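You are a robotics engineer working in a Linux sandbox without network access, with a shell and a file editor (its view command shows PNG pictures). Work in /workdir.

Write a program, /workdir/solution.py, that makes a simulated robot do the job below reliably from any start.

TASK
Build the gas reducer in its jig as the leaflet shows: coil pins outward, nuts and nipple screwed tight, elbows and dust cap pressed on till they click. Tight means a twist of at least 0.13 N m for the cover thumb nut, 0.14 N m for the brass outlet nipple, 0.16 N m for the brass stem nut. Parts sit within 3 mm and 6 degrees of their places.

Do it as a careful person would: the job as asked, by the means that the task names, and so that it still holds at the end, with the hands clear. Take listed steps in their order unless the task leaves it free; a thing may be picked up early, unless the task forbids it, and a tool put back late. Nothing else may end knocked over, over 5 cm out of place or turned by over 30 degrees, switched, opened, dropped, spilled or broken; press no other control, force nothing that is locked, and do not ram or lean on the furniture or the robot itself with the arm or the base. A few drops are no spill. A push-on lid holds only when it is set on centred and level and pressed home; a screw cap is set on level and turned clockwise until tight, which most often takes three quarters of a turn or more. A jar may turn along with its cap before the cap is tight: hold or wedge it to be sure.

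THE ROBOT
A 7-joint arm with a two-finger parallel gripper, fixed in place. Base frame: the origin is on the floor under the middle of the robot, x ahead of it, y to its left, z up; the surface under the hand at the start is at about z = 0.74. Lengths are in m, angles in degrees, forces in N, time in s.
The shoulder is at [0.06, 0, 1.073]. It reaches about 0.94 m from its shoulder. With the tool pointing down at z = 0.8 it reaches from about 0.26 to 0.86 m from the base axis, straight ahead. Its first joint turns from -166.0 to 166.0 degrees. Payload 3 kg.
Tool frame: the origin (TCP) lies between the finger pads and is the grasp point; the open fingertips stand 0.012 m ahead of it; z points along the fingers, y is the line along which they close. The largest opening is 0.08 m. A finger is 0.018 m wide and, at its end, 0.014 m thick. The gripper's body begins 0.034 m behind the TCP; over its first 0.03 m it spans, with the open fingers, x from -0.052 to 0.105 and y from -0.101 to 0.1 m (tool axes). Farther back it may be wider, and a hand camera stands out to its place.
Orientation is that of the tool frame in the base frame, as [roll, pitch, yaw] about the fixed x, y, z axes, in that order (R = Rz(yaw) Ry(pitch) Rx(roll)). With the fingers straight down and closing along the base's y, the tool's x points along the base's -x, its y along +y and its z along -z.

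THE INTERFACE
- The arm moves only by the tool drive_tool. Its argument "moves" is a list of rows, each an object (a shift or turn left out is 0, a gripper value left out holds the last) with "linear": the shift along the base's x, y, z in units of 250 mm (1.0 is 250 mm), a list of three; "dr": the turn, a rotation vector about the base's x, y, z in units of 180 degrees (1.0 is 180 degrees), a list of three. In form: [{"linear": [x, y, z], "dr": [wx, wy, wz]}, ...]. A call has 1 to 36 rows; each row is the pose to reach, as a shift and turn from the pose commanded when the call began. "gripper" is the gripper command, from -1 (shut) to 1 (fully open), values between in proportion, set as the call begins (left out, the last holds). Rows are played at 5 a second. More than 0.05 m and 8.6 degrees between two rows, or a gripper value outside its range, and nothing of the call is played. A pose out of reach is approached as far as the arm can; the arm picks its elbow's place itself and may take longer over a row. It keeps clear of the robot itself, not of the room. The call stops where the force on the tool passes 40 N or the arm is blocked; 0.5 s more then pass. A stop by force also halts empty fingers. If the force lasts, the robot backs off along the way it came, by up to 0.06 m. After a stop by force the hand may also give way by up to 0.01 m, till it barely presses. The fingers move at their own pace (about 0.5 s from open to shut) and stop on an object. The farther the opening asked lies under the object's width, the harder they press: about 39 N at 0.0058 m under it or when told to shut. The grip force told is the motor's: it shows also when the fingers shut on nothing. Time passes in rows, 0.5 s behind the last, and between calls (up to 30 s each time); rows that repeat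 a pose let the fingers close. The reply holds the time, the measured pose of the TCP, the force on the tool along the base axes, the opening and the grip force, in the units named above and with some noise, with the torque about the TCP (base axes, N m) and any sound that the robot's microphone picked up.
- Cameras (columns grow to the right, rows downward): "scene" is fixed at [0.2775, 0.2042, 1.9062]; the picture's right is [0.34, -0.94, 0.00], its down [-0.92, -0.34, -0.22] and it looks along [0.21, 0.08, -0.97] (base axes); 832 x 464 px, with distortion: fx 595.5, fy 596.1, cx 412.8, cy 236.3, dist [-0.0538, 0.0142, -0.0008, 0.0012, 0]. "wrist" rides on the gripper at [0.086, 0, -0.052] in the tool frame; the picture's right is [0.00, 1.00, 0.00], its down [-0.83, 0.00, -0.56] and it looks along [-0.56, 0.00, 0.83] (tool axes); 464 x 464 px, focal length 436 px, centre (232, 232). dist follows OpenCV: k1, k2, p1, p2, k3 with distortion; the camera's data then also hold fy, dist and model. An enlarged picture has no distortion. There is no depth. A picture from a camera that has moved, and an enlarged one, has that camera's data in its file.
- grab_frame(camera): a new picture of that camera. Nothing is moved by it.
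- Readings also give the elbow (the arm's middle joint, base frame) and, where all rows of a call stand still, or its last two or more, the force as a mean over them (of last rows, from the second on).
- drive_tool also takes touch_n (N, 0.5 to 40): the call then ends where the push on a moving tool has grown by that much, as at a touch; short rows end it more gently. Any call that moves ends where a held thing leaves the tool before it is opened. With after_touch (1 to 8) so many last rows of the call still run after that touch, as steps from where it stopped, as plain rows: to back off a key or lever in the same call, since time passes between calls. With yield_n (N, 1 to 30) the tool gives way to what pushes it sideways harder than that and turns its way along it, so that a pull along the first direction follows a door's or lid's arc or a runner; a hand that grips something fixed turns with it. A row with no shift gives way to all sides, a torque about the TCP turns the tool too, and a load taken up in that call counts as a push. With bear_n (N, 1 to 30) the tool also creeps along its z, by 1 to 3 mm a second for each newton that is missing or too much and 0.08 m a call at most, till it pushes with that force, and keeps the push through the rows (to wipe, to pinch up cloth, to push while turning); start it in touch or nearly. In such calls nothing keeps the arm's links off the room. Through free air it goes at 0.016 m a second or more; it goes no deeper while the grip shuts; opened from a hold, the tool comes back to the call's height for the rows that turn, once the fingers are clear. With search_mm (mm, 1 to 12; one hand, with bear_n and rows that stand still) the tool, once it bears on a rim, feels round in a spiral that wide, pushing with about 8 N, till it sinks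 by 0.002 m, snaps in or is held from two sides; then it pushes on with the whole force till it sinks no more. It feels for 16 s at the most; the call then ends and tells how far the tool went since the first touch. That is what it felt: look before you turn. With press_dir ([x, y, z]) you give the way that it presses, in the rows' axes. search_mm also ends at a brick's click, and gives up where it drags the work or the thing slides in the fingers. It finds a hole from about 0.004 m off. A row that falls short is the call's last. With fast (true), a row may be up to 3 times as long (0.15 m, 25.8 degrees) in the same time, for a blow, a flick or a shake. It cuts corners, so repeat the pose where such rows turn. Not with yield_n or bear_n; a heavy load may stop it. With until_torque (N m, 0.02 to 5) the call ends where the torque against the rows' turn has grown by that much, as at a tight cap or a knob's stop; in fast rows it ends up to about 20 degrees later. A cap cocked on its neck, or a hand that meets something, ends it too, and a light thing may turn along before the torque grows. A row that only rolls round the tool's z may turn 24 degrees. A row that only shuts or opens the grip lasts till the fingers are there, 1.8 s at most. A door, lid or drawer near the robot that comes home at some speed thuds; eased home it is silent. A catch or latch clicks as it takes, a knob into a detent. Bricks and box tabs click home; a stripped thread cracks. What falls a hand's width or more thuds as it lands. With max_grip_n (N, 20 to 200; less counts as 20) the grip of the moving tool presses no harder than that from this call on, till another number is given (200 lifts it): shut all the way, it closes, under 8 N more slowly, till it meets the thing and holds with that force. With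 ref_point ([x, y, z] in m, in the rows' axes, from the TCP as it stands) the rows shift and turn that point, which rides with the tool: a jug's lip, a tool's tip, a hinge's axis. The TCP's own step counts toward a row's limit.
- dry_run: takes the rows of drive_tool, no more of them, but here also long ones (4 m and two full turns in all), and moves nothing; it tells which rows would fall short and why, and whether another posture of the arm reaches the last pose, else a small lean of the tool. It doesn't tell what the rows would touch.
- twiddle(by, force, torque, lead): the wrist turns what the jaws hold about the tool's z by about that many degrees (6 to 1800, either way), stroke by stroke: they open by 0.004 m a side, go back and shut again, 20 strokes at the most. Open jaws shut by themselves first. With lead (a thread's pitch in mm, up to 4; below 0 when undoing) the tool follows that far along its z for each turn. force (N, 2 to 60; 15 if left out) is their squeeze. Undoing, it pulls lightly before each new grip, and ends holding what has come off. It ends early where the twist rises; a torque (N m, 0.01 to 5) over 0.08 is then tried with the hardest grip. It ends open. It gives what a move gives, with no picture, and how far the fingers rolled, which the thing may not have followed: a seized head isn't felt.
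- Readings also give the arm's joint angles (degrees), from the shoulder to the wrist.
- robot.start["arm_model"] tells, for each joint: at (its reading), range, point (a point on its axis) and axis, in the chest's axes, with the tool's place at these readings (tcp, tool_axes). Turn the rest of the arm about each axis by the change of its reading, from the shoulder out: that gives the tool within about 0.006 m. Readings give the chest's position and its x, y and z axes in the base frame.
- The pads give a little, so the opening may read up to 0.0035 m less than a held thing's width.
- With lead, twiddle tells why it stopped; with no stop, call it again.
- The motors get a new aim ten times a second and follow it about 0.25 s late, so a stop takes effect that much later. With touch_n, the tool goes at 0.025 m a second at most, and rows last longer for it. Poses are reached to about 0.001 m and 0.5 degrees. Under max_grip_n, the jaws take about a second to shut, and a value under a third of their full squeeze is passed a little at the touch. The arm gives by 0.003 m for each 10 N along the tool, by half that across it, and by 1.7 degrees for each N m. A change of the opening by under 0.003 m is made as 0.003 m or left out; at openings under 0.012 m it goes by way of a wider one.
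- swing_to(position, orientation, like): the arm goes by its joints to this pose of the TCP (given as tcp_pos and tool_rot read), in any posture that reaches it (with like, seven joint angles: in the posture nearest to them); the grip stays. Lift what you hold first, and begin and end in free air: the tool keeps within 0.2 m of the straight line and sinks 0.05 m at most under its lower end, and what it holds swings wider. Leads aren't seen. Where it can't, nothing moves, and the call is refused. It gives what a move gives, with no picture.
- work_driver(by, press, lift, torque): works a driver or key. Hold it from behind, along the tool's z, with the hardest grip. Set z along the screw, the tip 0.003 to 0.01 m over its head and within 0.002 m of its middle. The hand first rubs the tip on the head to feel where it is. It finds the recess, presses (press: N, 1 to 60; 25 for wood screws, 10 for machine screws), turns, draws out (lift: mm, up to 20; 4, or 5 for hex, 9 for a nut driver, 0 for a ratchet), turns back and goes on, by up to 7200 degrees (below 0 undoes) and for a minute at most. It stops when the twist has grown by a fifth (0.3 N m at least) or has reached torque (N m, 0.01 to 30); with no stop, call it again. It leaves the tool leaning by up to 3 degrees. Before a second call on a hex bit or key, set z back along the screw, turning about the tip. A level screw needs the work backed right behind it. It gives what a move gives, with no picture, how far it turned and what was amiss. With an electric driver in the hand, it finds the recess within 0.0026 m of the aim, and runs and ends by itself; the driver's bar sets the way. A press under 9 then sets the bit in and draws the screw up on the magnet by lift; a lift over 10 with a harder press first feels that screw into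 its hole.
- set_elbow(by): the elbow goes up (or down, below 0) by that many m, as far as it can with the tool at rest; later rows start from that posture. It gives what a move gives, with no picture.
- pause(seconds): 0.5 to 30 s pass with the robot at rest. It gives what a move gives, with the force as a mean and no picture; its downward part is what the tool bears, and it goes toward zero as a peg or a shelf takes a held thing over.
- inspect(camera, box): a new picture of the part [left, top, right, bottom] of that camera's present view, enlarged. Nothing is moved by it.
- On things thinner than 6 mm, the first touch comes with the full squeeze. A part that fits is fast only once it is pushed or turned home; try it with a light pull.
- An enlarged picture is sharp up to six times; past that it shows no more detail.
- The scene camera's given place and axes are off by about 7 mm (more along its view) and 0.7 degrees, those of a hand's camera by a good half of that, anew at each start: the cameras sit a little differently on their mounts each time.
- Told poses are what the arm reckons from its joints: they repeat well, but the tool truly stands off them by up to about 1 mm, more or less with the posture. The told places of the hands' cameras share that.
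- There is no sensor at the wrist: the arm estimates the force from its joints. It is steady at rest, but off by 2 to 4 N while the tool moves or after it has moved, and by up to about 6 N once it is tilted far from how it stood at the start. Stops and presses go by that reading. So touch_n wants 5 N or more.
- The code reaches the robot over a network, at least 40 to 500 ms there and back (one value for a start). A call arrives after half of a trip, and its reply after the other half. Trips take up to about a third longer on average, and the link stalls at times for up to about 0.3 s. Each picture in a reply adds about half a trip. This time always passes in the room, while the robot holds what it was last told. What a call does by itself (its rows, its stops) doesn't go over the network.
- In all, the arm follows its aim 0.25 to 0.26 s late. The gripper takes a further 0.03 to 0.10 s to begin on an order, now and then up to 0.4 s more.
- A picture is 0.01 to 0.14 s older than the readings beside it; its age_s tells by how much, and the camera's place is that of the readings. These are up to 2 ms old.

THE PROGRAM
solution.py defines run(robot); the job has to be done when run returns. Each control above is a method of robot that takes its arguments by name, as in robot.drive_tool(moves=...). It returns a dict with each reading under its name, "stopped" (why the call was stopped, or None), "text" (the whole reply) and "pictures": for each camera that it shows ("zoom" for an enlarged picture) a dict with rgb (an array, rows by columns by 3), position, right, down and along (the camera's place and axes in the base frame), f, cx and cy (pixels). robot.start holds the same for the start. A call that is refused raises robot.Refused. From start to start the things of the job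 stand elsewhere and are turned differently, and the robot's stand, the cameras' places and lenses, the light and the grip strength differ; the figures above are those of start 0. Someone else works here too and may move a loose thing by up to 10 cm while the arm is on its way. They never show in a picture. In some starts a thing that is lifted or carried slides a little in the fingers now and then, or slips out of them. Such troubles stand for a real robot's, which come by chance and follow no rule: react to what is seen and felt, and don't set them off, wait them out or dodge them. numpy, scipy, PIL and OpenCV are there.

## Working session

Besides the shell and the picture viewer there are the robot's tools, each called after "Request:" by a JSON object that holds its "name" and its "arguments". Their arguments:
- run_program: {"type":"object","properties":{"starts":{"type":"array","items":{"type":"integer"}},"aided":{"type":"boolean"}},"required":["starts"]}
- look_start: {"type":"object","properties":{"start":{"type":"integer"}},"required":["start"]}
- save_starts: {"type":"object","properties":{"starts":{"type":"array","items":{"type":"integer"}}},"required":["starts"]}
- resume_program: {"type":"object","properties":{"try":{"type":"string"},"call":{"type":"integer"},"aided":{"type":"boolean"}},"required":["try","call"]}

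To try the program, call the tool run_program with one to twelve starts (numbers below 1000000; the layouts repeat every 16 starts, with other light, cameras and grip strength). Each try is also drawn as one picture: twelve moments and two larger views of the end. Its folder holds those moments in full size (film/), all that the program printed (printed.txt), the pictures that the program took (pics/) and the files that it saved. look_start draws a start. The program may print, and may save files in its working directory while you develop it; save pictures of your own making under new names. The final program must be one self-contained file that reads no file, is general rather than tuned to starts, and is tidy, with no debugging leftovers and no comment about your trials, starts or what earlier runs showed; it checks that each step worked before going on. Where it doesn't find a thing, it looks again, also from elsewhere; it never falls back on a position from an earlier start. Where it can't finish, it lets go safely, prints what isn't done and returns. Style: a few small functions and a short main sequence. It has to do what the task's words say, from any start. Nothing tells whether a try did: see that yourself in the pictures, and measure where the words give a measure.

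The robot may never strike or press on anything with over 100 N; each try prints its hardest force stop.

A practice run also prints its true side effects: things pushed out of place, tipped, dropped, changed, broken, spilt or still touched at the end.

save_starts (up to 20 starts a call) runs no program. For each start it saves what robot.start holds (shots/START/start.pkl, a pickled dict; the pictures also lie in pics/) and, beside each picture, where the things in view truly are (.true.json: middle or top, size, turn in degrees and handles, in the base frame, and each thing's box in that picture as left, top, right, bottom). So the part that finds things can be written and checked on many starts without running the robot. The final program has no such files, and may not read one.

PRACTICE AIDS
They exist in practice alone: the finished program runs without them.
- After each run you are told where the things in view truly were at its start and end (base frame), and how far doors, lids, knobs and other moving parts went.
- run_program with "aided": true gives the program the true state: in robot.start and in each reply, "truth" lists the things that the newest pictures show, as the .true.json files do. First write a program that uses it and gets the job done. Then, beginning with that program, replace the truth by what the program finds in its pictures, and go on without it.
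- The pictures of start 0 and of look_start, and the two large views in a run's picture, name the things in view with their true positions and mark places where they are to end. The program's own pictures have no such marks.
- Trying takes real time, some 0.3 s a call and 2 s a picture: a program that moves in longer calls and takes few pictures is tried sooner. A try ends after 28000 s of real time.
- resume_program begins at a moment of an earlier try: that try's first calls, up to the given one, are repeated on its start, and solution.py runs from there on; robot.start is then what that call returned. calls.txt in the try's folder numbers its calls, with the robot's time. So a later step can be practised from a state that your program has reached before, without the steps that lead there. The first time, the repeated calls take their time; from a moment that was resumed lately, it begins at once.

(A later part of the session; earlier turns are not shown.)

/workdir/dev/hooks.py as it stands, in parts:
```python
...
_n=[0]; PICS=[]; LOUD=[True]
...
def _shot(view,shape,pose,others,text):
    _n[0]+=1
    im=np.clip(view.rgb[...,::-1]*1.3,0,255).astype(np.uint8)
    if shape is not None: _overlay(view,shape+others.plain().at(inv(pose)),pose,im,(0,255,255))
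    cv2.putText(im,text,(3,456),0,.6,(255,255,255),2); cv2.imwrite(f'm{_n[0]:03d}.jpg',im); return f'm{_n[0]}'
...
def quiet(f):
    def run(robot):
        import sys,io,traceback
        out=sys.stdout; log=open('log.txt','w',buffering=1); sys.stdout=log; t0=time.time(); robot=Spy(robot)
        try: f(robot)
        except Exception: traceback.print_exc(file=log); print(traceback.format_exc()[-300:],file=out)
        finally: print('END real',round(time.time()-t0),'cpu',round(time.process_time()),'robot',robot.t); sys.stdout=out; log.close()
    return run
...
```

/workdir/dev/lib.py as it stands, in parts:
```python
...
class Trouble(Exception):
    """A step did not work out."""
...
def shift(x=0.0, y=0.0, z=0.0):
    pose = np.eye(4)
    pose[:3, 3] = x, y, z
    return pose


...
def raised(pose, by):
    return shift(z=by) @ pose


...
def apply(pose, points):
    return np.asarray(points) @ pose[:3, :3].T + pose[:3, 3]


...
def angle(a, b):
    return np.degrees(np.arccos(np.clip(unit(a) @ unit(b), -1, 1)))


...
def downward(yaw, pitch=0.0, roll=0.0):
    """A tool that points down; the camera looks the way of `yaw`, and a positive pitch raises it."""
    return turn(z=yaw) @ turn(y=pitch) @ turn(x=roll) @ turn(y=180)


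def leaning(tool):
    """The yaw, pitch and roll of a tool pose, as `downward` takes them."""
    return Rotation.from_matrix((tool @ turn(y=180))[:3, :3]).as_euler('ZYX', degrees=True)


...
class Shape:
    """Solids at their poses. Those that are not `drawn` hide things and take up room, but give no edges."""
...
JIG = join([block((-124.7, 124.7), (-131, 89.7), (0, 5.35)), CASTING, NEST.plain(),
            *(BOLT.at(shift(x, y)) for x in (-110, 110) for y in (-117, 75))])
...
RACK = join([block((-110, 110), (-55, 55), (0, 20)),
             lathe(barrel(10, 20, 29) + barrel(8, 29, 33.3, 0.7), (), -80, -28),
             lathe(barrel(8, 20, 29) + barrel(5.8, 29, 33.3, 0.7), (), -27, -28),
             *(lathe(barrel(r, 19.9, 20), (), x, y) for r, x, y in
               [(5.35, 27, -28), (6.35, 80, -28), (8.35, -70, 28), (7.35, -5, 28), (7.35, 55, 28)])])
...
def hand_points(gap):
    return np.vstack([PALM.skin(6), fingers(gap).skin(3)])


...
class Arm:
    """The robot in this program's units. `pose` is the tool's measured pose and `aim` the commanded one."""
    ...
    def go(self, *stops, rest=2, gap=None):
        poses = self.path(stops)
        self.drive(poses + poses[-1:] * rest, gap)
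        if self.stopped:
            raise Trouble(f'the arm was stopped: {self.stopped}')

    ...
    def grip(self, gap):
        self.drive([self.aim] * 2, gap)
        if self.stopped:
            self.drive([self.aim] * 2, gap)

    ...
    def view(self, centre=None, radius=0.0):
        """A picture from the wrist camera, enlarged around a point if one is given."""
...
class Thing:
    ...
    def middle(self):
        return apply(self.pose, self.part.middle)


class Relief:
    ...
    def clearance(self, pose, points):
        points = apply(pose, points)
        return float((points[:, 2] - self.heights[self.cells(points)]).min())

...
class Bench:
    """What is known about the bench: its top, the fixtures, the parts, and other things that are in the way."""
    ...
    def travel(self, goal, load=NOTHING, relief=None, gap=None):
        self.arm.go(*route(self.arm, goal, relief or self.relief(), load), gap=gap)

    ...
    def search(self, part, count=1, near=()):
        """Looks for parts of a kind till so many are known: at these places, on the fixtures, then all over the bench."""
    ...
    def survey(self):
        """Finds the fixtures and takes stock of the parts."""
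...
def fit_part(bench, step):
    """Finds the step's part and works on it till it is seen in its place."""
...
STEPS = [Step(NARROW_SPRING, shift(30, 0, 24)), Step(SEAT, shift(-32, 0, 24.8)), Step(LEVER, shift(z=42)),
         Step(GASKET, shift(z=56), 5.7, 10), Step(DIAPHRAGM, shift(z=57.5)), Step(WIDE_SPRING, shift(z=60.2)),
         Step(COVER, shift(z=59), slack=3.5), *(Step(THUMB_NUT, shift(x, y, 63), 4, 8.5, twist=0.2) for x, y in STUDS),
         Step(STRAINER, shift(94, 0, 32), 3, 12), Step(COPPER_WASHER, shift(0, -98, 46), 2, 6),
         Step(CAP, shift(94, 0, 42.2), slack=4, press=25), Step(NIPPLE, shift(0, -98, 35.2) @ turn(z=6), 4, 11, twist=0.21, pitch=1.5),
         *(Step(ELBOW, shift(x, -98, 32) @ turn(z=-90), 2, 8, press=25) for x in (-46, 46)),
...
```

```bash
cd /workdir && cat src/d_fitting.py src/e_arm.py
```

```text
# ---------------------------------------------------------------- fitting shapes to pictures

def grown(mask, by):
    """A mask grown by so many pixels, or shrunk if the number is negative."""
    disc = cv2.getStructuringElement(cv2.MORPH_ELLIPSE, (2 * int(abs(by)) + 1,) * 2)
    return (cv2.dilate if by > 0 else cv2.erode)(mask.astype(np.uint8), disc) > 0


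class View:
    """A picture with its camera. `told` is the camera's pose as reported, `pose` the corrected one."""

    def __init__(self, picture, correction=np.eye(4)):
        self.picture, self.correction, self.rgb, self.f = picture, correction, picture['rgb'], picture['f']
        self.centre = np.array([picture['cx'], picture['cy']]) - 0.5
        self.size = np.array(self.rgb.shape[1::-1])
        axes = np.stack([picture['right'], picture['down'], picture['along']], 1)
        self.told = shift(*1000 * np.array(picture['position']))
        self.told[:3, :3] = Rotation.from_matrix(axes).as_matrix()
        self.pose = self.told @ correction

    def scale(self, point):
        """Pixels to a millimetre at that point."""
        return self.f / apply(inv(self.pose), point)[2]

    def coarser(self, size):
        lens = {key: self.picture[key] * size / self.size[0] for key in ('f', 'cx', 'cy')}
        rgb = cv2.resize(self.rgb, (size, size), interpolation=cv2.INTER_AREA)
        return View({**self.picture, **lens, 'rgb': rgb}, self.correction)

    @property
    def grid(self):
        return np.stack(np.meshgrid(*map(np.arange, self.size)), -1)

    def slopes(self):
        """How steeply the colour changes along the rows and the columns, in units of the grain."""
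        smooth = cv2.GaussianBlur(np.log(self.rgb.astype(np.float32) + 12), (0, 0), 1.1)
        slopes = [cv2.Sobel(smooth, -1, 1 - k, k, scale=1 / 8) for k in (0, 1)]
        noise = max(0.004, 3 * float(np.median(norm(slopes[0], axis=2))))
        return [slope / noise for slope in slopes]

    def tint(self):
        """Red and blue against green at each pixel; shadows do not show in it."""
        log = np.log(cv2.GaussianBlur(self.rgb.astype(np.float32), (0, 0), 0.7) + 6)
        return log[..., ::2] - log[..., 1:2]

    def edginess(self):
        """For eight directions, how surely an edge runs across that direction at each pixel."""
        contrast = np.array([self.contrast(self.grid, way[:2]) for way in ring(1, 0, 16)[:8]], np.float32)
        return contrast ** 2 / (contrast ** 2 + 6)

    def pixels(self, points):
        """Projects points that are given in the camera's axes."""
        return self.centre + self.f * points[..., :2] / np.maximum(points[..., 2:], 1)

    def project(self, points):
        return self.pixels(apply(inv(self.pose), points))

    def shows(self, pixels, border=3):
        return ((pixels > border) & (pixels < self.size - 1 - border)).all(-1)

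    def cover(self, points, grow=0):
        """The mask of the pixels on which these surface points fall, grown by so many pixels."""
        mask, pixels = np.zeros(self.rgb.shape[:2], np.uint8), self.project(points)
        columns, rows = np.round(pixels[self.shows(pixels, -0.5)]).astype(int).T
        mask[rows, columns] = 1
        return grown(grown(mask, grow + 1), -1)

    def on_plane(self, pixels, point, normal):
        """The points that these pixels look at on the plane through a point."""
        flat = (np.asarray(pixels, float) - self.centre) / self.f
        rays = flat @ self.pose[:3, :2].T + self.pose[:3, 2]
        return self.pose[:3, 3] + rays * ((point - self.pose[:3, 3]) @ normal / (rays @ normal))[..., None]

    def on_level(self, pixels, z):
        return self.on_plane(pixels, z * UP, UP)

    def facing(self, point):
        """A frame at a point, with its z along the line of sight and its x along the picture's rows."""
        frame, sight = shift(*point), unit(point - self.pose[:3, 3])
        across = unit(np.cross(self.pose[:3, 1], sight))
        frame[:3, :3] = np.stack([across, np.cross(sight, across), sight], 1)
        return frame

    def contrast(self, pixels, normals):
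        """How steeply the colour changes at these pixels along these normals."""
        grid = pixels.astype(np.float32)
        dx, dy = (cv2.remap(s, grid[..., 0], grid[..., 1], cv2.INTER_LINEAR) for s in self.slopes)
        across = norm(dx * normals[..., :1] + dy * normals[..., 1:], axis=-1)
        aside = norm(dx * normals[..., 1:] - dy * normals[..., :1], axis=-1)
        return np.maximum(across - aside, 0)

    def outline(self, points, tangents):
        """Pixels and unit normals of edge points that are given in the camera's axes."""
        pixels = self.pixels(points)
        way = unit(self.pixels(points + 0.1 * tangents) - pixels)
        return pixels, way[..., ::-1] * (1, -1)

    def visible(self, shape, seen):
        """The edge points and tangents of a shape that show when it has the pose `seen` in the camera's axes."""
        eye = inv(seen)[:3, 3]
        points, tangents = shape.edges(eye)
        keep = self.shows(self.pixels(apply(seen, points)))
        if keep.any():
            keep[keep] = ~shape.hides(points[keep], eye)
        return points[keep], tangents[keep]


def edge_marks(view, shape, seen, reach):
    """For each visible edge point: its pixel, its normal, and the picture's edges within reach along that."""
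    points, tangents = view.visible(shape, seen)
    if len(points) < 8:
        return None
    pixels, normals = view.outline(apply(seen, points), tangents @ seen[:3, :3].T)
    scale = view.f / apply(seen, points)[:, 2].mean()
    span = int(np.ceil(max(3.0, reach * scale)))
    steps = np.arange(-span, span + 1)
    line = pixels[:, None] + steps[:, None] * normals[:, None]
    profile = sum(view.contrast(line + side * normals[:, None, ::-1] * (1, -1), normals[:, None])
                  for side in (-1.5, 0, 1.5)) / 3
    before, here, after = profile[:, :-2], profile[:, 1:-1], profile[:, 2:]
    peak = (here > before) & (here >= after) & (here > 0.7)
    offsets = steps[1:-1] + peak * 0.5 * (after - before) / np.maximum(2 * here - before - after, 1e-6)
    return points, pixels, normals, offsets, peak * here ** 2 / (here ** 2 + 4), scale


def fit(sights, spread, widths=(1.0, 0.6, 0.35, 0.2, 0.12)):
    """Finds the numbers x that lay shapes on their pictures; returns them and the share of edges that match.

    A sight is (view, shape, seen), with seen(x) the shape's pose in the camera's axes. `spread` is how far each
    number is expected to lie from zero, and `widths` how far the edges may be off in each round.
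    """
    x, prior = np.zeros(len(spread)), np.diag(1 / np.square(spread))
    for width in widths:
        terms = []
        for view, shape, seen in sights:
            marks = edge_marks(view, shape, seen(x), 2.5 * width)
            if marks:
                points, pixels, normals, offsets, weights, scale = marks
                moved = [view.pixels(apply(seen(x + d), points)) - pixels for d in 0.01 * np.eye(len(x))]
                slope = np.einsum('kni,ni->nk', moved, normals) / 0.01
                terms.append((slope, offsets, weights, max(0.7, width * scale)))
        if not terms:
            return x, 0.0
        step = np.zeros(len(x))
        for _ in range(8):
            matrix, vector, matched = prior.copy(), -prior @ x, []
            for slope, offsets, weights, blur in terms:
                pull = weights * np.exp(-0.5 * ((offsets - (slope @ step)[:, None]) / blur) ** 2)
                matched.append(pull.max(1))
                pull /= (pull.sum(1, keepdims=True) + 0.15) * (2 * blur) ** 2
                matrix += slope.T @ (slope * pull.sum(1, keepdims=True))
                vector += slope.T @ (pull * offsets).sum(1)
            step = np.linalg.solve(matrix, vector)
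        x = x + step
    return x, float(np.concatenate(matched).mean())


def slide(maps, layers, pixels, reach):
    """The mean of the maps under these pixels, for every shift of them within reach."""
    padded = np.pad(maps, ((0, 0), (reach, reach), (reach, reach)))
    windows = np.lib.stride_tricks.sliding_window_view(padded, (2 * reach + 1,) * 2, (1, 2))
    columns, rows = np.round(pixels).astype(int).T
    return windows[layers, rows, columns].mean(0)


def scan(view, shape, poses, middle, reach, others=Shape(), normal=UP):
    """Slides a shape in a plane from each of these poses over the picture; returns where they match, the best first."""
    found = []
    for pose in poses:
        seen, centre = inv(view.pose) @ pose, apply(pose, middle)
        points, tangents = view.visible(shape + others.plain().at(inv(pose)), seen)
        if len(points) > 20:
            pixels, normals = view.outline(apply(seen, points), tangents @ seen[:3, :3].T)
            span = int(reach * view.scale(centre)) + 1
            score = slide(view.edginess, np.round(heading(normals.T) / 22.5).astype(int) % 8, pixels, span)
            step = np.array(np.unravel_index(score.argmax(), score.shape))[::-1] - span
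            found.append((score.max(), shift(*view.on_plane(view.project(centre) + step, centre, normal) - centre) @ pose))
    return [pose for _, pose in sorted(found, key=lambda pair: -pair[0])]


def measure(view, shape, pose, frame, spread, others=Shape()):
    """Fits a shape near its pose; `spread` holds for shifts along and turns about the axes of the frame."""
    scene, camera = shape + others.plain().at(inv(pose)), inv(view.pose)
    widths = [w for w in (2.5, 1.6, 1.0, 0.6, 0.35, 0.2, 0.12) if w <= max(spread[:3])]
    x, match = fit([(view, scene, lambda x: camera @ frame @ nudge(x) @ inv(frame) @ pose)], spread, widths)
    return frame @ nudge(x) @ inv(frame) @ pose, match


# ---------------------------------------------------------------- the arm

SHOULDER = np.array([60.0, 0.0, 1073.0])
TWIST = -45
STEP = 8.4


def azimuth(pose):
    return heading(pose[:3, 3] - SHOULDER)


def twist(tool):
    """About where the wrist's last joint stands for this tool pose."""
    return azimuth(tool) - leaning(tool)[0]


def polar(radius, bearing, z=0.0):
    """A point given by its distance and direction from the arm's first axis."""
    return apply(shift(*SHOULDER[:2]) @ turn(z=bearing), (radius, 0, z))


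def strain(tool):
    """How awkward a tool pose is for the arm with its elbow up: under 1 is easy, 10 or more out of the question."""
    tip, point = tool[:3, 3], tool[:3, 2]
    ahead = out = unit((tip - SHOULDER) * (1, 1, 0))
    for _ in range(4):
        wrist = tip - 207 * point - 88 * out - SHOULDER
        reach, ahead = norm(wrist), unit(wrist * (1, 1, 0))
        bend = np.arccos(np.clip((reach ** 2 + 392.8 ** 2 - 326.6 ** 2) / (2 * 392.8 * reach), -1, 1))
        slope = np.arcsin(wrist[2] / reach) - bend - np.radians(12.1)
        forearm = ahead * np.cos(slope) + (0, 0, np.sin(slope))
        level = unit(np.cross(point, (-ahead[1], ahead[0], 0)))
        out = unit(forearm - (forearm @ point) * point)
        out *= np.sign(out @ level + 0.2)
    roll, flex = angle(out, level), angle(forearm, point) * np.sign(out @ forearm)
    spin = np.degrees(np.arctan2(out @ tool[:3, 1], -out @ tool[:3, 0]))
    shares = [(reach - 660) / 45, (300 - reach) / 90, -flex / 30, (flex - 100) / 50, (roll - 20) / 85,
              (35 - flex) * roll / 1200, (abs(wrap(spin - TWIST)) - 75) / 78]
    return 10 * sum(max(share, 0) ** 4 for share in shares)


class Arm:
    """The robot in this program's units. `pose` is the tool's measured pose and `aim` the commanded one."""

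    def __init__(self, robot):
        self.robot, self.correction, self.clicks = robot, np.eye(4), 0
        self.read(robot.start)
        self.mount = inv(self.pose) @ self.view().told

    def read(self, reply):
        self.pose = shift(*1000 * np.array(reply['tcp_pos']))
        self.pose[:3, :3] = Rotation.from_euler('xyz', reply['tool_rot'], degrees=True).as_matrix()
        self.aim, self.gap, self.joints = self.pose, 1000 * reply['finger_gap'], reply['joint angles']
        self.holding = reply['gripper_force'] > 10 and self.gap > 3
        self.clicks += 'snap' in reply['text']
        self.stopped = reply.get('stopped') or 'out of reach' * ('out of reach' in reply['text'])
        if 'left the tool' in self.stopped:
            raise Trouble('the part slipped out of the fingers')

    def rows(self, poses):
        return [{'linear': ((pose - self.aim)[:3, 3] / 250).tolist(), 'dr': (turn_of(pose @ inv(self.aim)) / 180).tolist()}
                for pose in poses]

    def drive(self, poses, gap=None, **options):
        """Plays poses as rows, in as many calls as it takes."""
        if gap is not None:
            options['gripper'] = float(np.clip(gap / 40 - 1, -1, 1))
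        for start in range(0, len(poses), 20):
            some = poses[start:start + 20]
            self.read(self.robot.drive_tool(moves=self.rows(some), **options))
            if self.stopped:
                break
            off = self.pose @ inv(some[-1])
            if norm((self.pose - some[-1])[:3, 3]) < 3 and 'bear_n' not in options:
                self.aim = shift(*0.25 * (self.pose - some[-1])[:3, 3]) @ some[-1]
                self.aim[:3, :3] = turn(*0.25 * turn_of(off))[:3, :3] @ some[-1][:3, :3]

    def path(self, stops, stride=45):
        """Poses a row apart from the aim through these stops, around the robot; the wrist turns as its joint allows."""
        def numbers(pose):
            return np.array([norm((pose[:3, 3] - SHOULDER)[:2]), azimuth(pose), pose[2, 3], *leaning(pose)])

        poses, a = [], numbers(self.aim)
        wrist = self.joints[6] + wrap(twist(self.aim) - self.joints[6])
        for stop in stops:
            step = numbers(stop) - a
            step[3] = wrap(step[3])
            if abs(step[3]) > 10 and abs(over := wrist + step[1] - step[3] - TWIST) > 180:
                step[3] += 360 * np.sign(over)
            length = norm([step[0], np.radians(step[1]) * (a[0] + max(step[0], 0)), step[2]])
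            count = int(max(length / stride, np.abs(step[3:]).sum() / STEP)) + 1
            poses += [shift(*polar(*p[:3])) @ downward(*p[3:]) for p in np.linspace(a, a + step, count + 1)[1:]]
            wrist, a = wrist + step[1] - step[3], a + step
        return poses

    def go(self, *stops, rest=2, gap=None):
        poses = self.path(stops)
        self.drive(poses + poses[-1:] * rest, gap)
        if self.stopped:
            raise Trouble(f'the arm was stopped: {self.stopped}')

    def feel(self, goal):
        """Goes to the goal or till something is touched; returns how far it stayed short."""
        self.drive(self.path([goal], 2.5), touch_n=8)
        return norm((self.pose - goal)[:3, 3])

    def grip(self, gap):
        self.drive([self.aim] * 2, gap)
        if self.stopped:
            self.drive([self.aim] * 2, gap)

    def reaches(self, stops):
        poses = self.path(stops)
        poses = poses[::-1][::len(poses) // 30 + 1][::-1]
        return 'every row is in reach' in self.robot.dry_run(moves=self.rows(poses))['text']

    def relax(self):
        """Brings the wrist back when it has flipped over, and the elbow up when it has drifted to the side."""
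        if abs(self.joints[4]) > 100:
            self.drive(self.path([raised(self.aim, 150)]))
            bearing = float(azimuth(self.aim))
            self.read(self.robot.swing_to(position=(polar(420, bearing, 1060) / 1000).tolist(),
                                          orientation=[180, 0, wrap(bearing + 180)], like=[bearing, -20, 0, 140, 0, 50, 0]))
        elif max(abs(self.joints[2]), abs(self.joints[4])) > 30:
            self.read(self.robot.set_elbow(by=0.2))

    def camera(self):
        return self.pose @ self.mount @ self.correction

    def view(self, centre=None, radius=0.0):
        """A picture from the wrist camera, enlarged around a point if one is given."""
        if centre is None:
            return View(self.robot.grab_frame(camera='wrist')['pictures']['wrist'], self.correction)
        x, y, depth = apply(inv(self.camera()), centre)
        half = np.clip(436 * radius / depth, 40, 232)
        u, v = np.clip(232 + 436 * np.array([x, y]) / depth, half, 464 - half)
        reply = self.robot.inspect(camera='wrist', box=[float(n) for n in (u - half, v - half, u + half, v + half)])
        return View(reply['pictures']['zoom'], self.correction)
```

```bash
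cd /workdir && cat src/f_bench.py dev/hooks.py dev/exp19.py dev/build.sh
```

```text
# ---------------------------------------------------------------- what is where, and how the hand gets there

PITCHES = (0, 12, -12, 24, -24, 30, 36, -36, 44, 50)


@dataclass(eq=False)
class Thing:
    """One part at its pose."""
    part: Part
    pose: np.ndarray
    match: float = 1.0
    fitted: bool = False
    held: np.ndarray = None

    def shape(self):
        return self.part.shape.at(self.pose)

    def points(self):
        return apply(self.pose, self.part.points)

    def middle(self):
        return apply(self.pose, self.part.middle)


class Relief:
    """The height of whatever stands on each square millimetre of the bench."""

    def __init__(self, level, heights):
        self.level, self.heights = level, heights

    @staticmethod
    def cells(points):
        return tuple(np.clip(np.round(points[:, :2]).astype(int) + 1200, 0, 2399).T)

    def plus(self, points):
        heights = self.heights.copy()
        for offset in ring(1.2, 0, 6):
            np.maximum.at(heights, self.cells(points + offset), points[:, 2].astype(np.float32))
        return Relief(self.level, heights)

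    def clearance(self, pose, points):
        points = apply(pose, points)
        return float((points[:, 2] - self.heights[self.cells(points)]).min())

    def under(self, view, pixel):
        """The point that a pixel looks at."""
        points = np.array([view.on_level(pixel, z) for z in np.arange(self.level + 110, self.level - 2, -2)])
        return points[np.argmax(points[:, 2] <= self.heights[self.cells(points)])]


@dataclass(order=True)
class Carry:
    """A way to move a thing: the tool's pose for taking it, its pose and width in the fingers, and where it goes."""
    effort: float
    tool: np.ndarray = field(compare=False)
    held: np.ndarray = field(compare=False)
    width: float = field(compare=False)
    target: np.ndarray = field(compare=False)
    unchecked: np.ndarray = field(compare=False, default=None)

    def end(self):
        return self.target @ inv(self.held)


def opening(width):
    return int(min(width + 7, 80))


def grasps(thing):
    """The ways to pinch a thing: (effort, tool, the variant of its pose, width, point between the pads)."""
    part = thing.part
    for pose, (rank, (width, point, line)), side in itertools.product(part.variants(thing.pose), enumerate(part.pinches), (1, -1)):
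        line, point = side * pose[:3, :3] @ line, apply(pose, point)
        if abs(line[2]) < 0.14:
            level = shift(*point) @ downward(heading(line) - 90, 0, np.degrees(np.arcsin(line[2])))
            for pitch in PITCHES:
                yield 2 * rank + abs(pitch) / 10 + 10 * abs(line[2]), level @ turn(y=pitch) @ shift(z=-3), pose, width, point


def lifted(tool, width, relief, margin=1):
    """The tool's pose, raised as far as it takes for the open hand to be clear of everything."""
    return raised(tool, max(0, margin - relief.clearance(tool, hand_points(opening(width)))))


def on_pads(point):
    return abs(point[0]) < 8 and point[2] < 11.9


def carries(thing, targets, relief, lean):
    """The ways to bring a thing to one of the targets with the tool leaning at most so much there, the best first."""
    queue, here, targets = [], relief.plus(thing.points()), np.reshape(targets, (-1, 4, 4))
    margin = 1 if thing.part.height > 3 else 0
    for effort, tool, pose, width, point in grasps(thing):
        ends = targets @ inv(pose) @ tool
        leans = np.degrees(np.arccos(np.clip(-ends[:, 2, 2], -1, 1)))
        if (leans < lean).any() and (more := strain(tool)) < 10 and on_pads(point := apply(inv(tool := lifted(tool, width, here, margin)), point)):
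            efforts = effort + more + leans / 10 + abs(wrap(heading(ends[:, :3, 1].T) - heading(tool[:3, 1]))) / 200
            queue += [Carry(efforts[i], tool, inv(tool) @ pose, width, targets[i], point) for i in np.flatnonzero(leans < lean)]
    heapq.heapify(queue)
    while queue:
        way = heapq.heappop(queue)
        if way.unchecked is None:
            yield way
        elif (more := strain(way.end())) < 10:
            slip = inv(way.end()) @ lifted(way.end(), way.width, relief, margin)
            tool, point = way.tool @ slip, apply(inv(slip), way.unchecked)
            if on_pads(point) and here.clearance(tool, hand_points(opening(way.width))) > margin - 0.5:
                effort = way.effort + more + norm(point - (0, 0, 3)) / 4
                heapq.heappush(queue, Carry(effort, tool, inv(slip) @ way.held, way.width, way.target))


def route(arm, goal, relief, load=NOTHING):
    """Stops that lead to the goal: straight up, across, and straight down. A wrist that has to spin does so upright."""
    def upright(pose):
        out = (pose[:3, 3] - SHOULDER) * (1, 1, 0)
        return shift(*pose[:3, 3] - unit(out) * max(0, norm(out) - 750)) @ downward(leaning(pose)[0])

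    spins = abs(wrap(twist(goal) - twist(arm.aim))) > 30
    stops = [arm.aim, upright(arm.aim), upright(goal), goal] if spins else [arm.aim, goal]
    points = np.vstack([hand_points(80)[::3], load])
    top = max(pose[2, 3] - min(relief.clearance(pose, points) - 25, apply(pose, points)[:, 2].min() - relief.level - 45)
              for pose in arm.path(stops, 15))
    return [raised(stop, max(0, top - stop[2, 3])) for stop in stops] + [goal]


# ======== dev hooks
import pickle, time
np.set_printoptions(precision=2, suppress=True, linewidth=200)
_n=[0]; PICS=[]; LOUD=[True]
def _overlay(view,shape,pose,im,col):
    seen=inv(view.pose)@pose
    p,t=view.visible(shape,seen)
    if len(p):
      for u in view.pixels(apply(seen,p)): cv2.circle(im,tuple(np.round(u*8).astype(int)),8,col,-1,cv2.LINE_AA,3)
def _shot(view,shape,pose,others,text):
    _n[0]+=1
    im=np.clip(view.rgb[...,::-1]*1.3,0,255).astype(np.uint8)
    if shape is not None: _overlay(view,shape+others.plain().at(inv(pose)),pose,im,(0,255,255))
    cv2.putText(im,text,(3,456),0,.6,(255,255,255),2); cv2.imwrite(f'm{_n[0]:03d}.jpg',im); return f'm{_n[0]}'
_measure=measure
def measure(view,shape,pose,frame,spread,others=Shape()):
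    out,m=_measure(view,shape,pose,frame,spread,others)
    LAST.append((view,(out@inv(pose)@frame-frame)[:3,3],round(m,2))); del LAST[:-9]
    if LOUD[0]:
        D=inv(frame)@out@inv(pose)@frame
        print('  ',_shot(view,shape,out,others,f'{m:.2f}'),'d',D[:3,3],turn_of(D),'match',round(m,2))
    return out,m
_recognise=Bench.recognise; RECS=[]
def _rec(self,centre,radius):
    LOUD[0]=False; t0=time.process_time(); before=list(self.things)
    t=_recognise(self,centre,radius); LOUD[0]=True
    v=View(PICS[-1],self.arm.correction)
    RECS.append(dict(pic=PICS[-1],centre=centre,radius=radius,things=[(x.part.name,x.pose) for x in before],pose=self.arm.pose,gap=self.arm.gap,green=self.green,top=np.packbits(self.bare),got=t and (t.part.name,t.pose,t.match)))
    m=_shot(v,t and t.part.shape,t and t.pose,Shape(),f'{t.part.name} {t.match:.2f}' if t else 'none')
    print(' rec',m,np.round(centre[:2]),round(radius),t and (t.part.name,round(t.match,2),'tilt',round(angle(t.pose[:3,2],(0,0,1)))),round(time.process_time()-t0,1))
    return t
Bench.recognise=_rec
_fit=fit
def fit(sights,spread,*a):
    x,m=_fit(sights,spread,*a)
    if len(spread)==12: print('calib',x,m); pickle.dump([s[0].picture for s in sights],open('calib.pkl','wb'))
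    return x,m
class Spy:
    def __init__(s,r): s.r=r; s.start=r.start; s.Refused=r.Refused; s.n=0; s.t=0
    def __getattr__(s,name):
        def call(**k):
            r=getattr(s.r,name)(**k); s.n+=1
            if name in('inspect','grab_frame'): PICS[:]=PICS[-60:]+list(r['pictures'].values())
            elif name=='dry_run':
                if 'every row is in reach' not in r['text']: print('    dry',r['text'][:300].replace('\n',' | '))
            else:
                s.t=r['time']
                extra=[l for l in r['text'].split('\n') if l.split(':')[0] not in('time','tcp_pos','tool_rot','contact_force','wrist_torque','finger_gap','gripper_force','joint angles','elbow',"joints allow a turn about the tool's z of",'chest position','chest axes','mean force')]
                extra=list(dict.fromkeys(extra)); o={a:(round(float(b),2) if isinstance(b,float) else b) for a,b in k.items() if a!='moves'}
                extra=[e for e in extra if not e.startswith('stops so far')]
                if extra or (o and (list(o)!=['gripper'] or o['gripper']==-1)) or VERBOSE: print(f'    #{s.n}',name[:5],o,'t',r['time'],np.array(r['tcp_pos'])*1000,'F',r['contact_force'],'gap',round(r['finger_gap']*1000,1),r['gripper_force'],'j',np.round(r['joint angles']).astype(int),' | '.join(e.replace('the force on the tool changed by as much as was asked; the commanded pose now lies on the row\'s line, as far along as the tool got','TOUCH')[:260] for e in extra))
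            return r
        return call
VERBOSE=False
def state(b):
    return dict(fix={n:b.fixtures.get(s) for n,s in (('JIG',JIG),('RACK',RACK),('LEAFLET',LEAFLET),('GASKET_REST',GASKET_REST))},things=[(t.part.name,t.pose,t.match,t.fitted) for t in b.things],corr=b.arm.correction,mount=b.arm.mount,level=b.level,green=b.green,bare=b.bare,clutter=b.clutter,pose=b.arm.pose,joints=b.arm.joints)
def quiet(f):
    def run(robot):
        import sys,io,traceback
        out=sys.stdout; log=open('log.txt','w',buffering=1); sys.stdout=log; t0=time.time(); robot=Spy(robot)
        try: f(robot)
        except Exception: traceback.print_exc(file=log); print(traceback.format_exc()[-300:],file=out)
        finally: print('END real',round(time.time()-t0),'cpu',round(time.process_time()),'robot',robot.t); sys.stdout=out; log.close()
    return run
_plan=plan
def plan(bench,thing,goal,lean):
    t0=time.process_time(); way,final=_plan(bench,thing,goal,lean)
    print('== plan',thing.part.name,final,'t',bench.arm.robot.t,'#',bench.arm.robot.n,'at',thing.middle().round(),'tilt',round(angle(thing.pose[:3,2],(0,0,1))),*(('tool',leaning(way.tool).round(),'->',way.target[:3,3].round(),leaning(way.end()).round(),'w',way.width,'e %.1f cpu %.1f'%(way.effort,time.process_time()-t0)) if way else ('NO WAY',)))
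    pickle.dump(dict(state=state(bench)),open(f'state{bench.arm.robot.n}.pkl','wb')) if SAVE else 0
    return way,final
SAVE=True
_rough=rough_grasp
def rough_grasp(bench,thing):
    way=_rough(bench,thing); print('== rough',leaning(way.tool).round(),'w %.0f e %.1f'%(way.width,way.effort)); return way
_lower=lower
def lower(bench,thing,target,*a):
    ok=_lower(bench,thing,target,*a); print('  lowered',ok,'off',(thing.pose-target)[:3,3].round(1),'z',round(thing.pose[2,3]-bench.level,1)); return ok
_inspect=Bench.inspect; LAST=[]
def _ins(self,thing):
    LOUD[0]=False; LAST.clear(); seen=_inspect(self,thing); LOUD[0]=True
    v=LAST[-1][0]; A=self.arm.pose; L=thing.part.like(seen.pose,thing.pose)
    m=_shot(v,thing.part.shape,seen.pose,self.hiding(thing).around(thing.middle(),200),f'{seen.match:.2f}')
    print('  ',m,'hand' if thing.held is not None else 'check','d',((seen.middle()-thing.middle())@A[:3,:3]).round(1),(turn_of(L@inv(thing.pose))@A[:3,:3]).round(1),'drift',(LAST[0][1]@A[:3,:3]).round(1),'matches',np.array([x[2] for x in LAST]))
    return seen
Bench.inspect=_ins
_settle=settle
def settle(view,thing,reach,others):
    loud=LOUD[0]; LOUD[0]=False; seen=_settle(view,thing,reach,others); LOUD[0]=loud
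    if loud: print('  ',_shot(view,thing.part.shape,seen.pose,others,f'{seen.match:.2f}'),'look d',(seen.middle()-thing.middle()).round(1),'match %.2f'%seen.match)
    return seen
_survey=Bench.survey
def _sv(b):
    keep=[]; _c=b.chart
    def chart(v): keep.append(v.picture); return _c(v)
    b.chart=chart
    try: _survey(b)
    finally: pickle.dump(dict(state=state(b),recs=RECS,views=keep),open('survey.pkl','wb')); b.chart=_c
    print('survey',b.arm.robot.t,'missing',[p.name for p in PARTS if len(b.loose(p))<sum(s.part is p for s in STEPS)],'extra',[(p.name,[round(t.match,2) for t in b.loose(p)]) for p in PARTS if len(b.loose(p))>sum(s.part is p for s in STEPS)],'weak',[(t.part.name,round(t.match,2)) for t in b.things if t.match<.35])
Bench.survey=_sv
run=quiet(run)
import os,re
def number():
    m=re.search(r'start(\d+)',os.getcwd()); return int(m.group(1)) if m else -1
def run(robot):
    n=number()
    bench=Bench(Arm(robot)); bench.survey()
    for step in (STEPS[:3] if n in (2,7) else [])+STEPS[11:]:
        try: fit_part(bench,step); print('DONE',step.part.name,robot.t)
        except Trouble as t:
            print('FAILED',step.part.name,t)
            bench.arm.go(raised(bench.arm.aim,80),gap=80)
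run=quiet(run)
#!/bin/bash
# usage: build.sh [extra files appended]
cd /workdir; cat src/*.py > dev/lib.py; cat dev/lib.py "$@" > solution.py
```

```bash
cd /workdir && cat > dev/exp20.py <<'EOF'
import os,re
def number():
    m=re.search(r'start(\d+)',os.getcwd()); return int(m.group(1)) if m else -1
DROPS={}; RNG=np.random.default_rng(number()+5)
_bring=bring
def bring(bench,thing,way,slack):
    where=DROPS.pop(thing.part.name,None)
    if where is None: return _bring(bench,thing,way,slack)
    relief=bench.relief(thing); load=apply(thing.held,thing.part.points)
    local=(RNG.uniform(-110,110),RNG.uniform(-115,80),0) if where is JIG else (RNG.uniform(-95,95),RNG.uniform(-40,40),0)
    p=apply(bench.fixtures[where],local); tool=way.tool.copy(); tool[:2,3]=p[:2]
    tool=min([shift(*tool[:3,3])@downward(y,*leaning(way.tool)[1:]) for y in range(0,360,20)],key=strain)
    tool=raised(tool,30-relief.clearance(tool,np.vstack([load,hand_points(80)])))
    bench.travel(tool,load,relief)
    print('DROP',thing.part.name,'jig' if where is JIG else 'rack',np.round(local),p.round())
    bench.arm.grip(80)
    raise Trouble('injected slip')
EOF
cat >> dev/hooks.py <<'EOF'
_tumbled=tumbled
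def tumbled(view,part,ground):
    LOUD[0]=False; t0=time.process_time(); t=_tumbled(view,part,ground); LOUD[0]=True
    print('  ',_shot(view,part.shape,t.pose,Shape(),f'{part.name} {t.match:.2f}'),'tumbled',ground.round(),'->',t.middle().round(),'tilt',round(angle(t.pose[:3,2],(0,0,1))),'match %.2f cpu %.1f'%(t.match,time.process_time()-t0))
    pickle.dump(dict(pic=view.picture,corr=view.correction,part=part.name,ground=ground,got=(t.pose,t.match)),open(f'tumb{_n[0]}.pkl','wb'))
    return t
_changes=changes
def changes(view,before,region,size):
    out=list(_changes(view,before,region,size)); _n[0]+=1
    im=np.hstack([view.rgb[...,::-1],before.rgb[...,::-1]]).copy()
    for p in out: cv2.circle(im,p,int(size),(0,255,255),1)
    cv2.imwrite(f'm{_n[0]:03d}.jpg',im); print(f'   m{_n[0]} changes',out)
    pickle.dump(dict(pic=view.picture,before=before.picture,corr=view.correction,region=region,size=size),open(f'chg{_n[0]}.pkl','wb'))
    return out
EOF
cat > dev/exp20a.py <<'EOF'
def run(robot):
    n=number()
    bench=Bench(Arm(robot)); bench.survey()
    if n%2: DROPS.update({'narrow spring':JIG,'valve seat':RACK}); steps=STEPS[:2]
    else: DROPS.update({'elbow':RACK,'steel washer':JIG}); steps=[STEPS[15],STEPS[17],STEPS[18]]
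    for step in steps:
        try: fit_part(bench,step); print('DONE',step.part.name,robot.t)
        except Trouble as t:
            print('FAILED',step.part.name,t)
            bench.arm.go(raised(bench.arm.aim,80),gap=80)
run=quiet(run)
EOF
bash dev/build.sh dev/hooks.py dev/exp20.py dev/exp20a.py && python -c "import solution"
```

```text
(no output)
```

Request:
{"name": "run_program", "arguments": {"starts": [6,11]}}

```text
start 6: the program ran to its end; ended at 537 s after 204 calls; force stops 0; side effects: none; picture: runs/020_start6/film.png
truly, at the start (base frame, m): brass valve seat middle [0.723, 0.033, 0.749], turned 48.0 degrees; narrow lever spring middle [0.305, 0.374, 0.749], turned 159.0 degrees; rocker lever middle [0.427, 0.185, 0.746], turned -38.0 degrees; lugged cover gasket middle [0.197, 0.53, 0.753], turned -25.0 degrees; main diaphragm middle [0.382, 0.633, 0.748], turned -62.0 degrees; wide cover spring middle [0.343, 0.335, 0.75], turned 35.0 degrees; domed cover middle [0.233, 0.777, 0.754], turned 44.0 degrees; copper outlet washer middle [0.631, 0.277, 0.77], turned -45.0 degrees; gauze inlet strainer middle [0.774, 0.054, 0.755], turned -10.0 degrees; blue reducer coil middle [0.649, 0.464, 0.76], turned -152.0 degrees; steel coil washer middle [0.668, 0.24, 0.77], turned -45.0 degrees; cover thumb nut middle [0.322, 0.296, 0.748], turned 100.0 degrees; cover thumb nut middle [0.505, 0.198, 0.748], turned 3.0 degrees; cover thumb nut middle [0.541, 0.221, 0.748], turned -165.0 degrees; cover thumb nut middle [0.4, 0.261, 0.748], turned 126.0 degrees; water elbow middle [0.581, 0.141, 0.75], turned 91.0 degrees
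truly, at the end (base frame, m): brass valve seat middle [0.723, 0.033, 0.749], turned 48.0 degrees; narrow lever spring middle [0.305, 0.374, 0.749], turned 159.0 degrees; rocker lever middle [0.427, 0.185, 0.746], turned -38.0 degrees; lugged cover gasket middle [0.197, 0.53, 0.753], turned -25.0 degrees; main diaphragm middle [0.382, 0.633, 0.748], turned -62.0 degrees; wide cover spring middle [0.343, 0.335, 0.75], turned 35.0 degrees; domed cover middle [0.233, 0.777, 0.754], turned 44.0 degrees; copper outlet washer middle [0.631, 0.277, 0.77], turned -45.0 degrees; gauze inlet strainer middle [0.774, 0.054, 0.755], turned -10.0 degrees; blue reducer coil middle [0.42, 0.5, 0.806], turned -135.0 degrees; steel coil washer middle [0.425, 0.496, 0.826], turned 23.0 degrees; cover thumb nut middle [0.322, 0.296, 0.748], turned 100.0 degrees; cover thumb nut middle [0.505, 0.198, 0.748], turned 3.0 degrees; cover thumb nut middle [0.541, 0.221, 0.748], turned -165.0 degrees; cover thumb nut middle [0.4, 0.261, 0.748], turned 126.0 degrees; water elbow middle [0.385, 0.378, 0.793], turned -44.0 degrees

start 11: the program ran to its end; ended at 686 s after 400 calls; force stops 0; side effects: none; picture: runs/020_start11/film.png
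truly, at the start (base frame, m): brass valve seat middle [0.491, 0.229, 0.749], turned 5.0 degrees; narrow lever spring middle [0.85, 0.177, 0.749], turned -31.0 degrees; rocker lever middle [0.579, 0.015, 0.746], turned -26.0 degrees; lugged cover gasket middle [0.179, 0.439, 0.753], turned -44.0 degrees; main diaphragm middle [0.244, 0.684, 0.748], turned 152.0 degrees; wide cover spring middle [0.525, 0.252, 0.75], turned 140.0 degrees; domed cover middle [0.05, 0.549, 0.754], turned 148.0 degrees; copper outlet washer middle [0.56, 0.206, 0.77], turned -45.0 degrees; gauze inlet strainer middle [0.342, 0.155, 0.755], turned 162.0 degrees; blue reducer coil middle [0.274, 0.214, 0.76], turned -71.0 degrees; steel coil washer middle [0.598, 0.169, 0.77], turned -45.0 degrees; cover thumb nut middle [0.492, 0.041, 0.748], turned -2.0 degrees; cover thumb nut middle [0.813, 0.112, 0.748], turned 136.0 degrees; cover thumb nut middle [0.72, 0.052, 0.748], turned -149.0 degrees; cover thumb nut middle [0.373, 0.181, 0.748], turned -65.0 degrees; water elbow middle [0.762, 0.218, 0.75], turned 38.0 degrees
truly, at the end (base frame, m): brass valve seat middle [0.402, 0.377, 0.773], turned 30.0 degrees; narrow lever spring middle [0.446, 0.332, 0.773], turned -158.0 degrees; rocker lever middle [0.579, 0.015, 0.746], turned -26.0 degrees; lugged cover gasket middle [0.179, 0.439, 0.753], turned -44.0 degrees; main diaphragm middle [0.244, 0.684, 0.748], turned 152.0 degrees; wide cover spring middle [0.525, 0.252, 0.75], turned 140.0 degrees; domed cover middle [0.05, 0.549, 0.754], turned 148.0 degrees; copper outlet washer middle [0.56, 0.207, 0.77], turned -35.0 degrees; gauze inlet strainer middle [0.342, 0.155, 0.755], turned 162.0 degrees; blue reducer coil middle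 [0.274, 0.214, 0.76], turned -71.0 degrees; steel coil washer middle [0.598, 0.169, 0.77], turned -45.0 degrees; cover thumb nut middle [0.492, 0.041, 0.748], turned -2.0 degrees; cover thumb nut middle [0.813, 0.112, 0.748], turned 136.0 degrees; cover thumb nut middle [0.72, 0.052, 0.748], turned -149.0 degrees; cover thumb nut middle [0.373, 0.181, 0.748], turned -65.0 degrees; water elbow middle [0.762, 0.218, 0.75], turned 38.0 degrees
```

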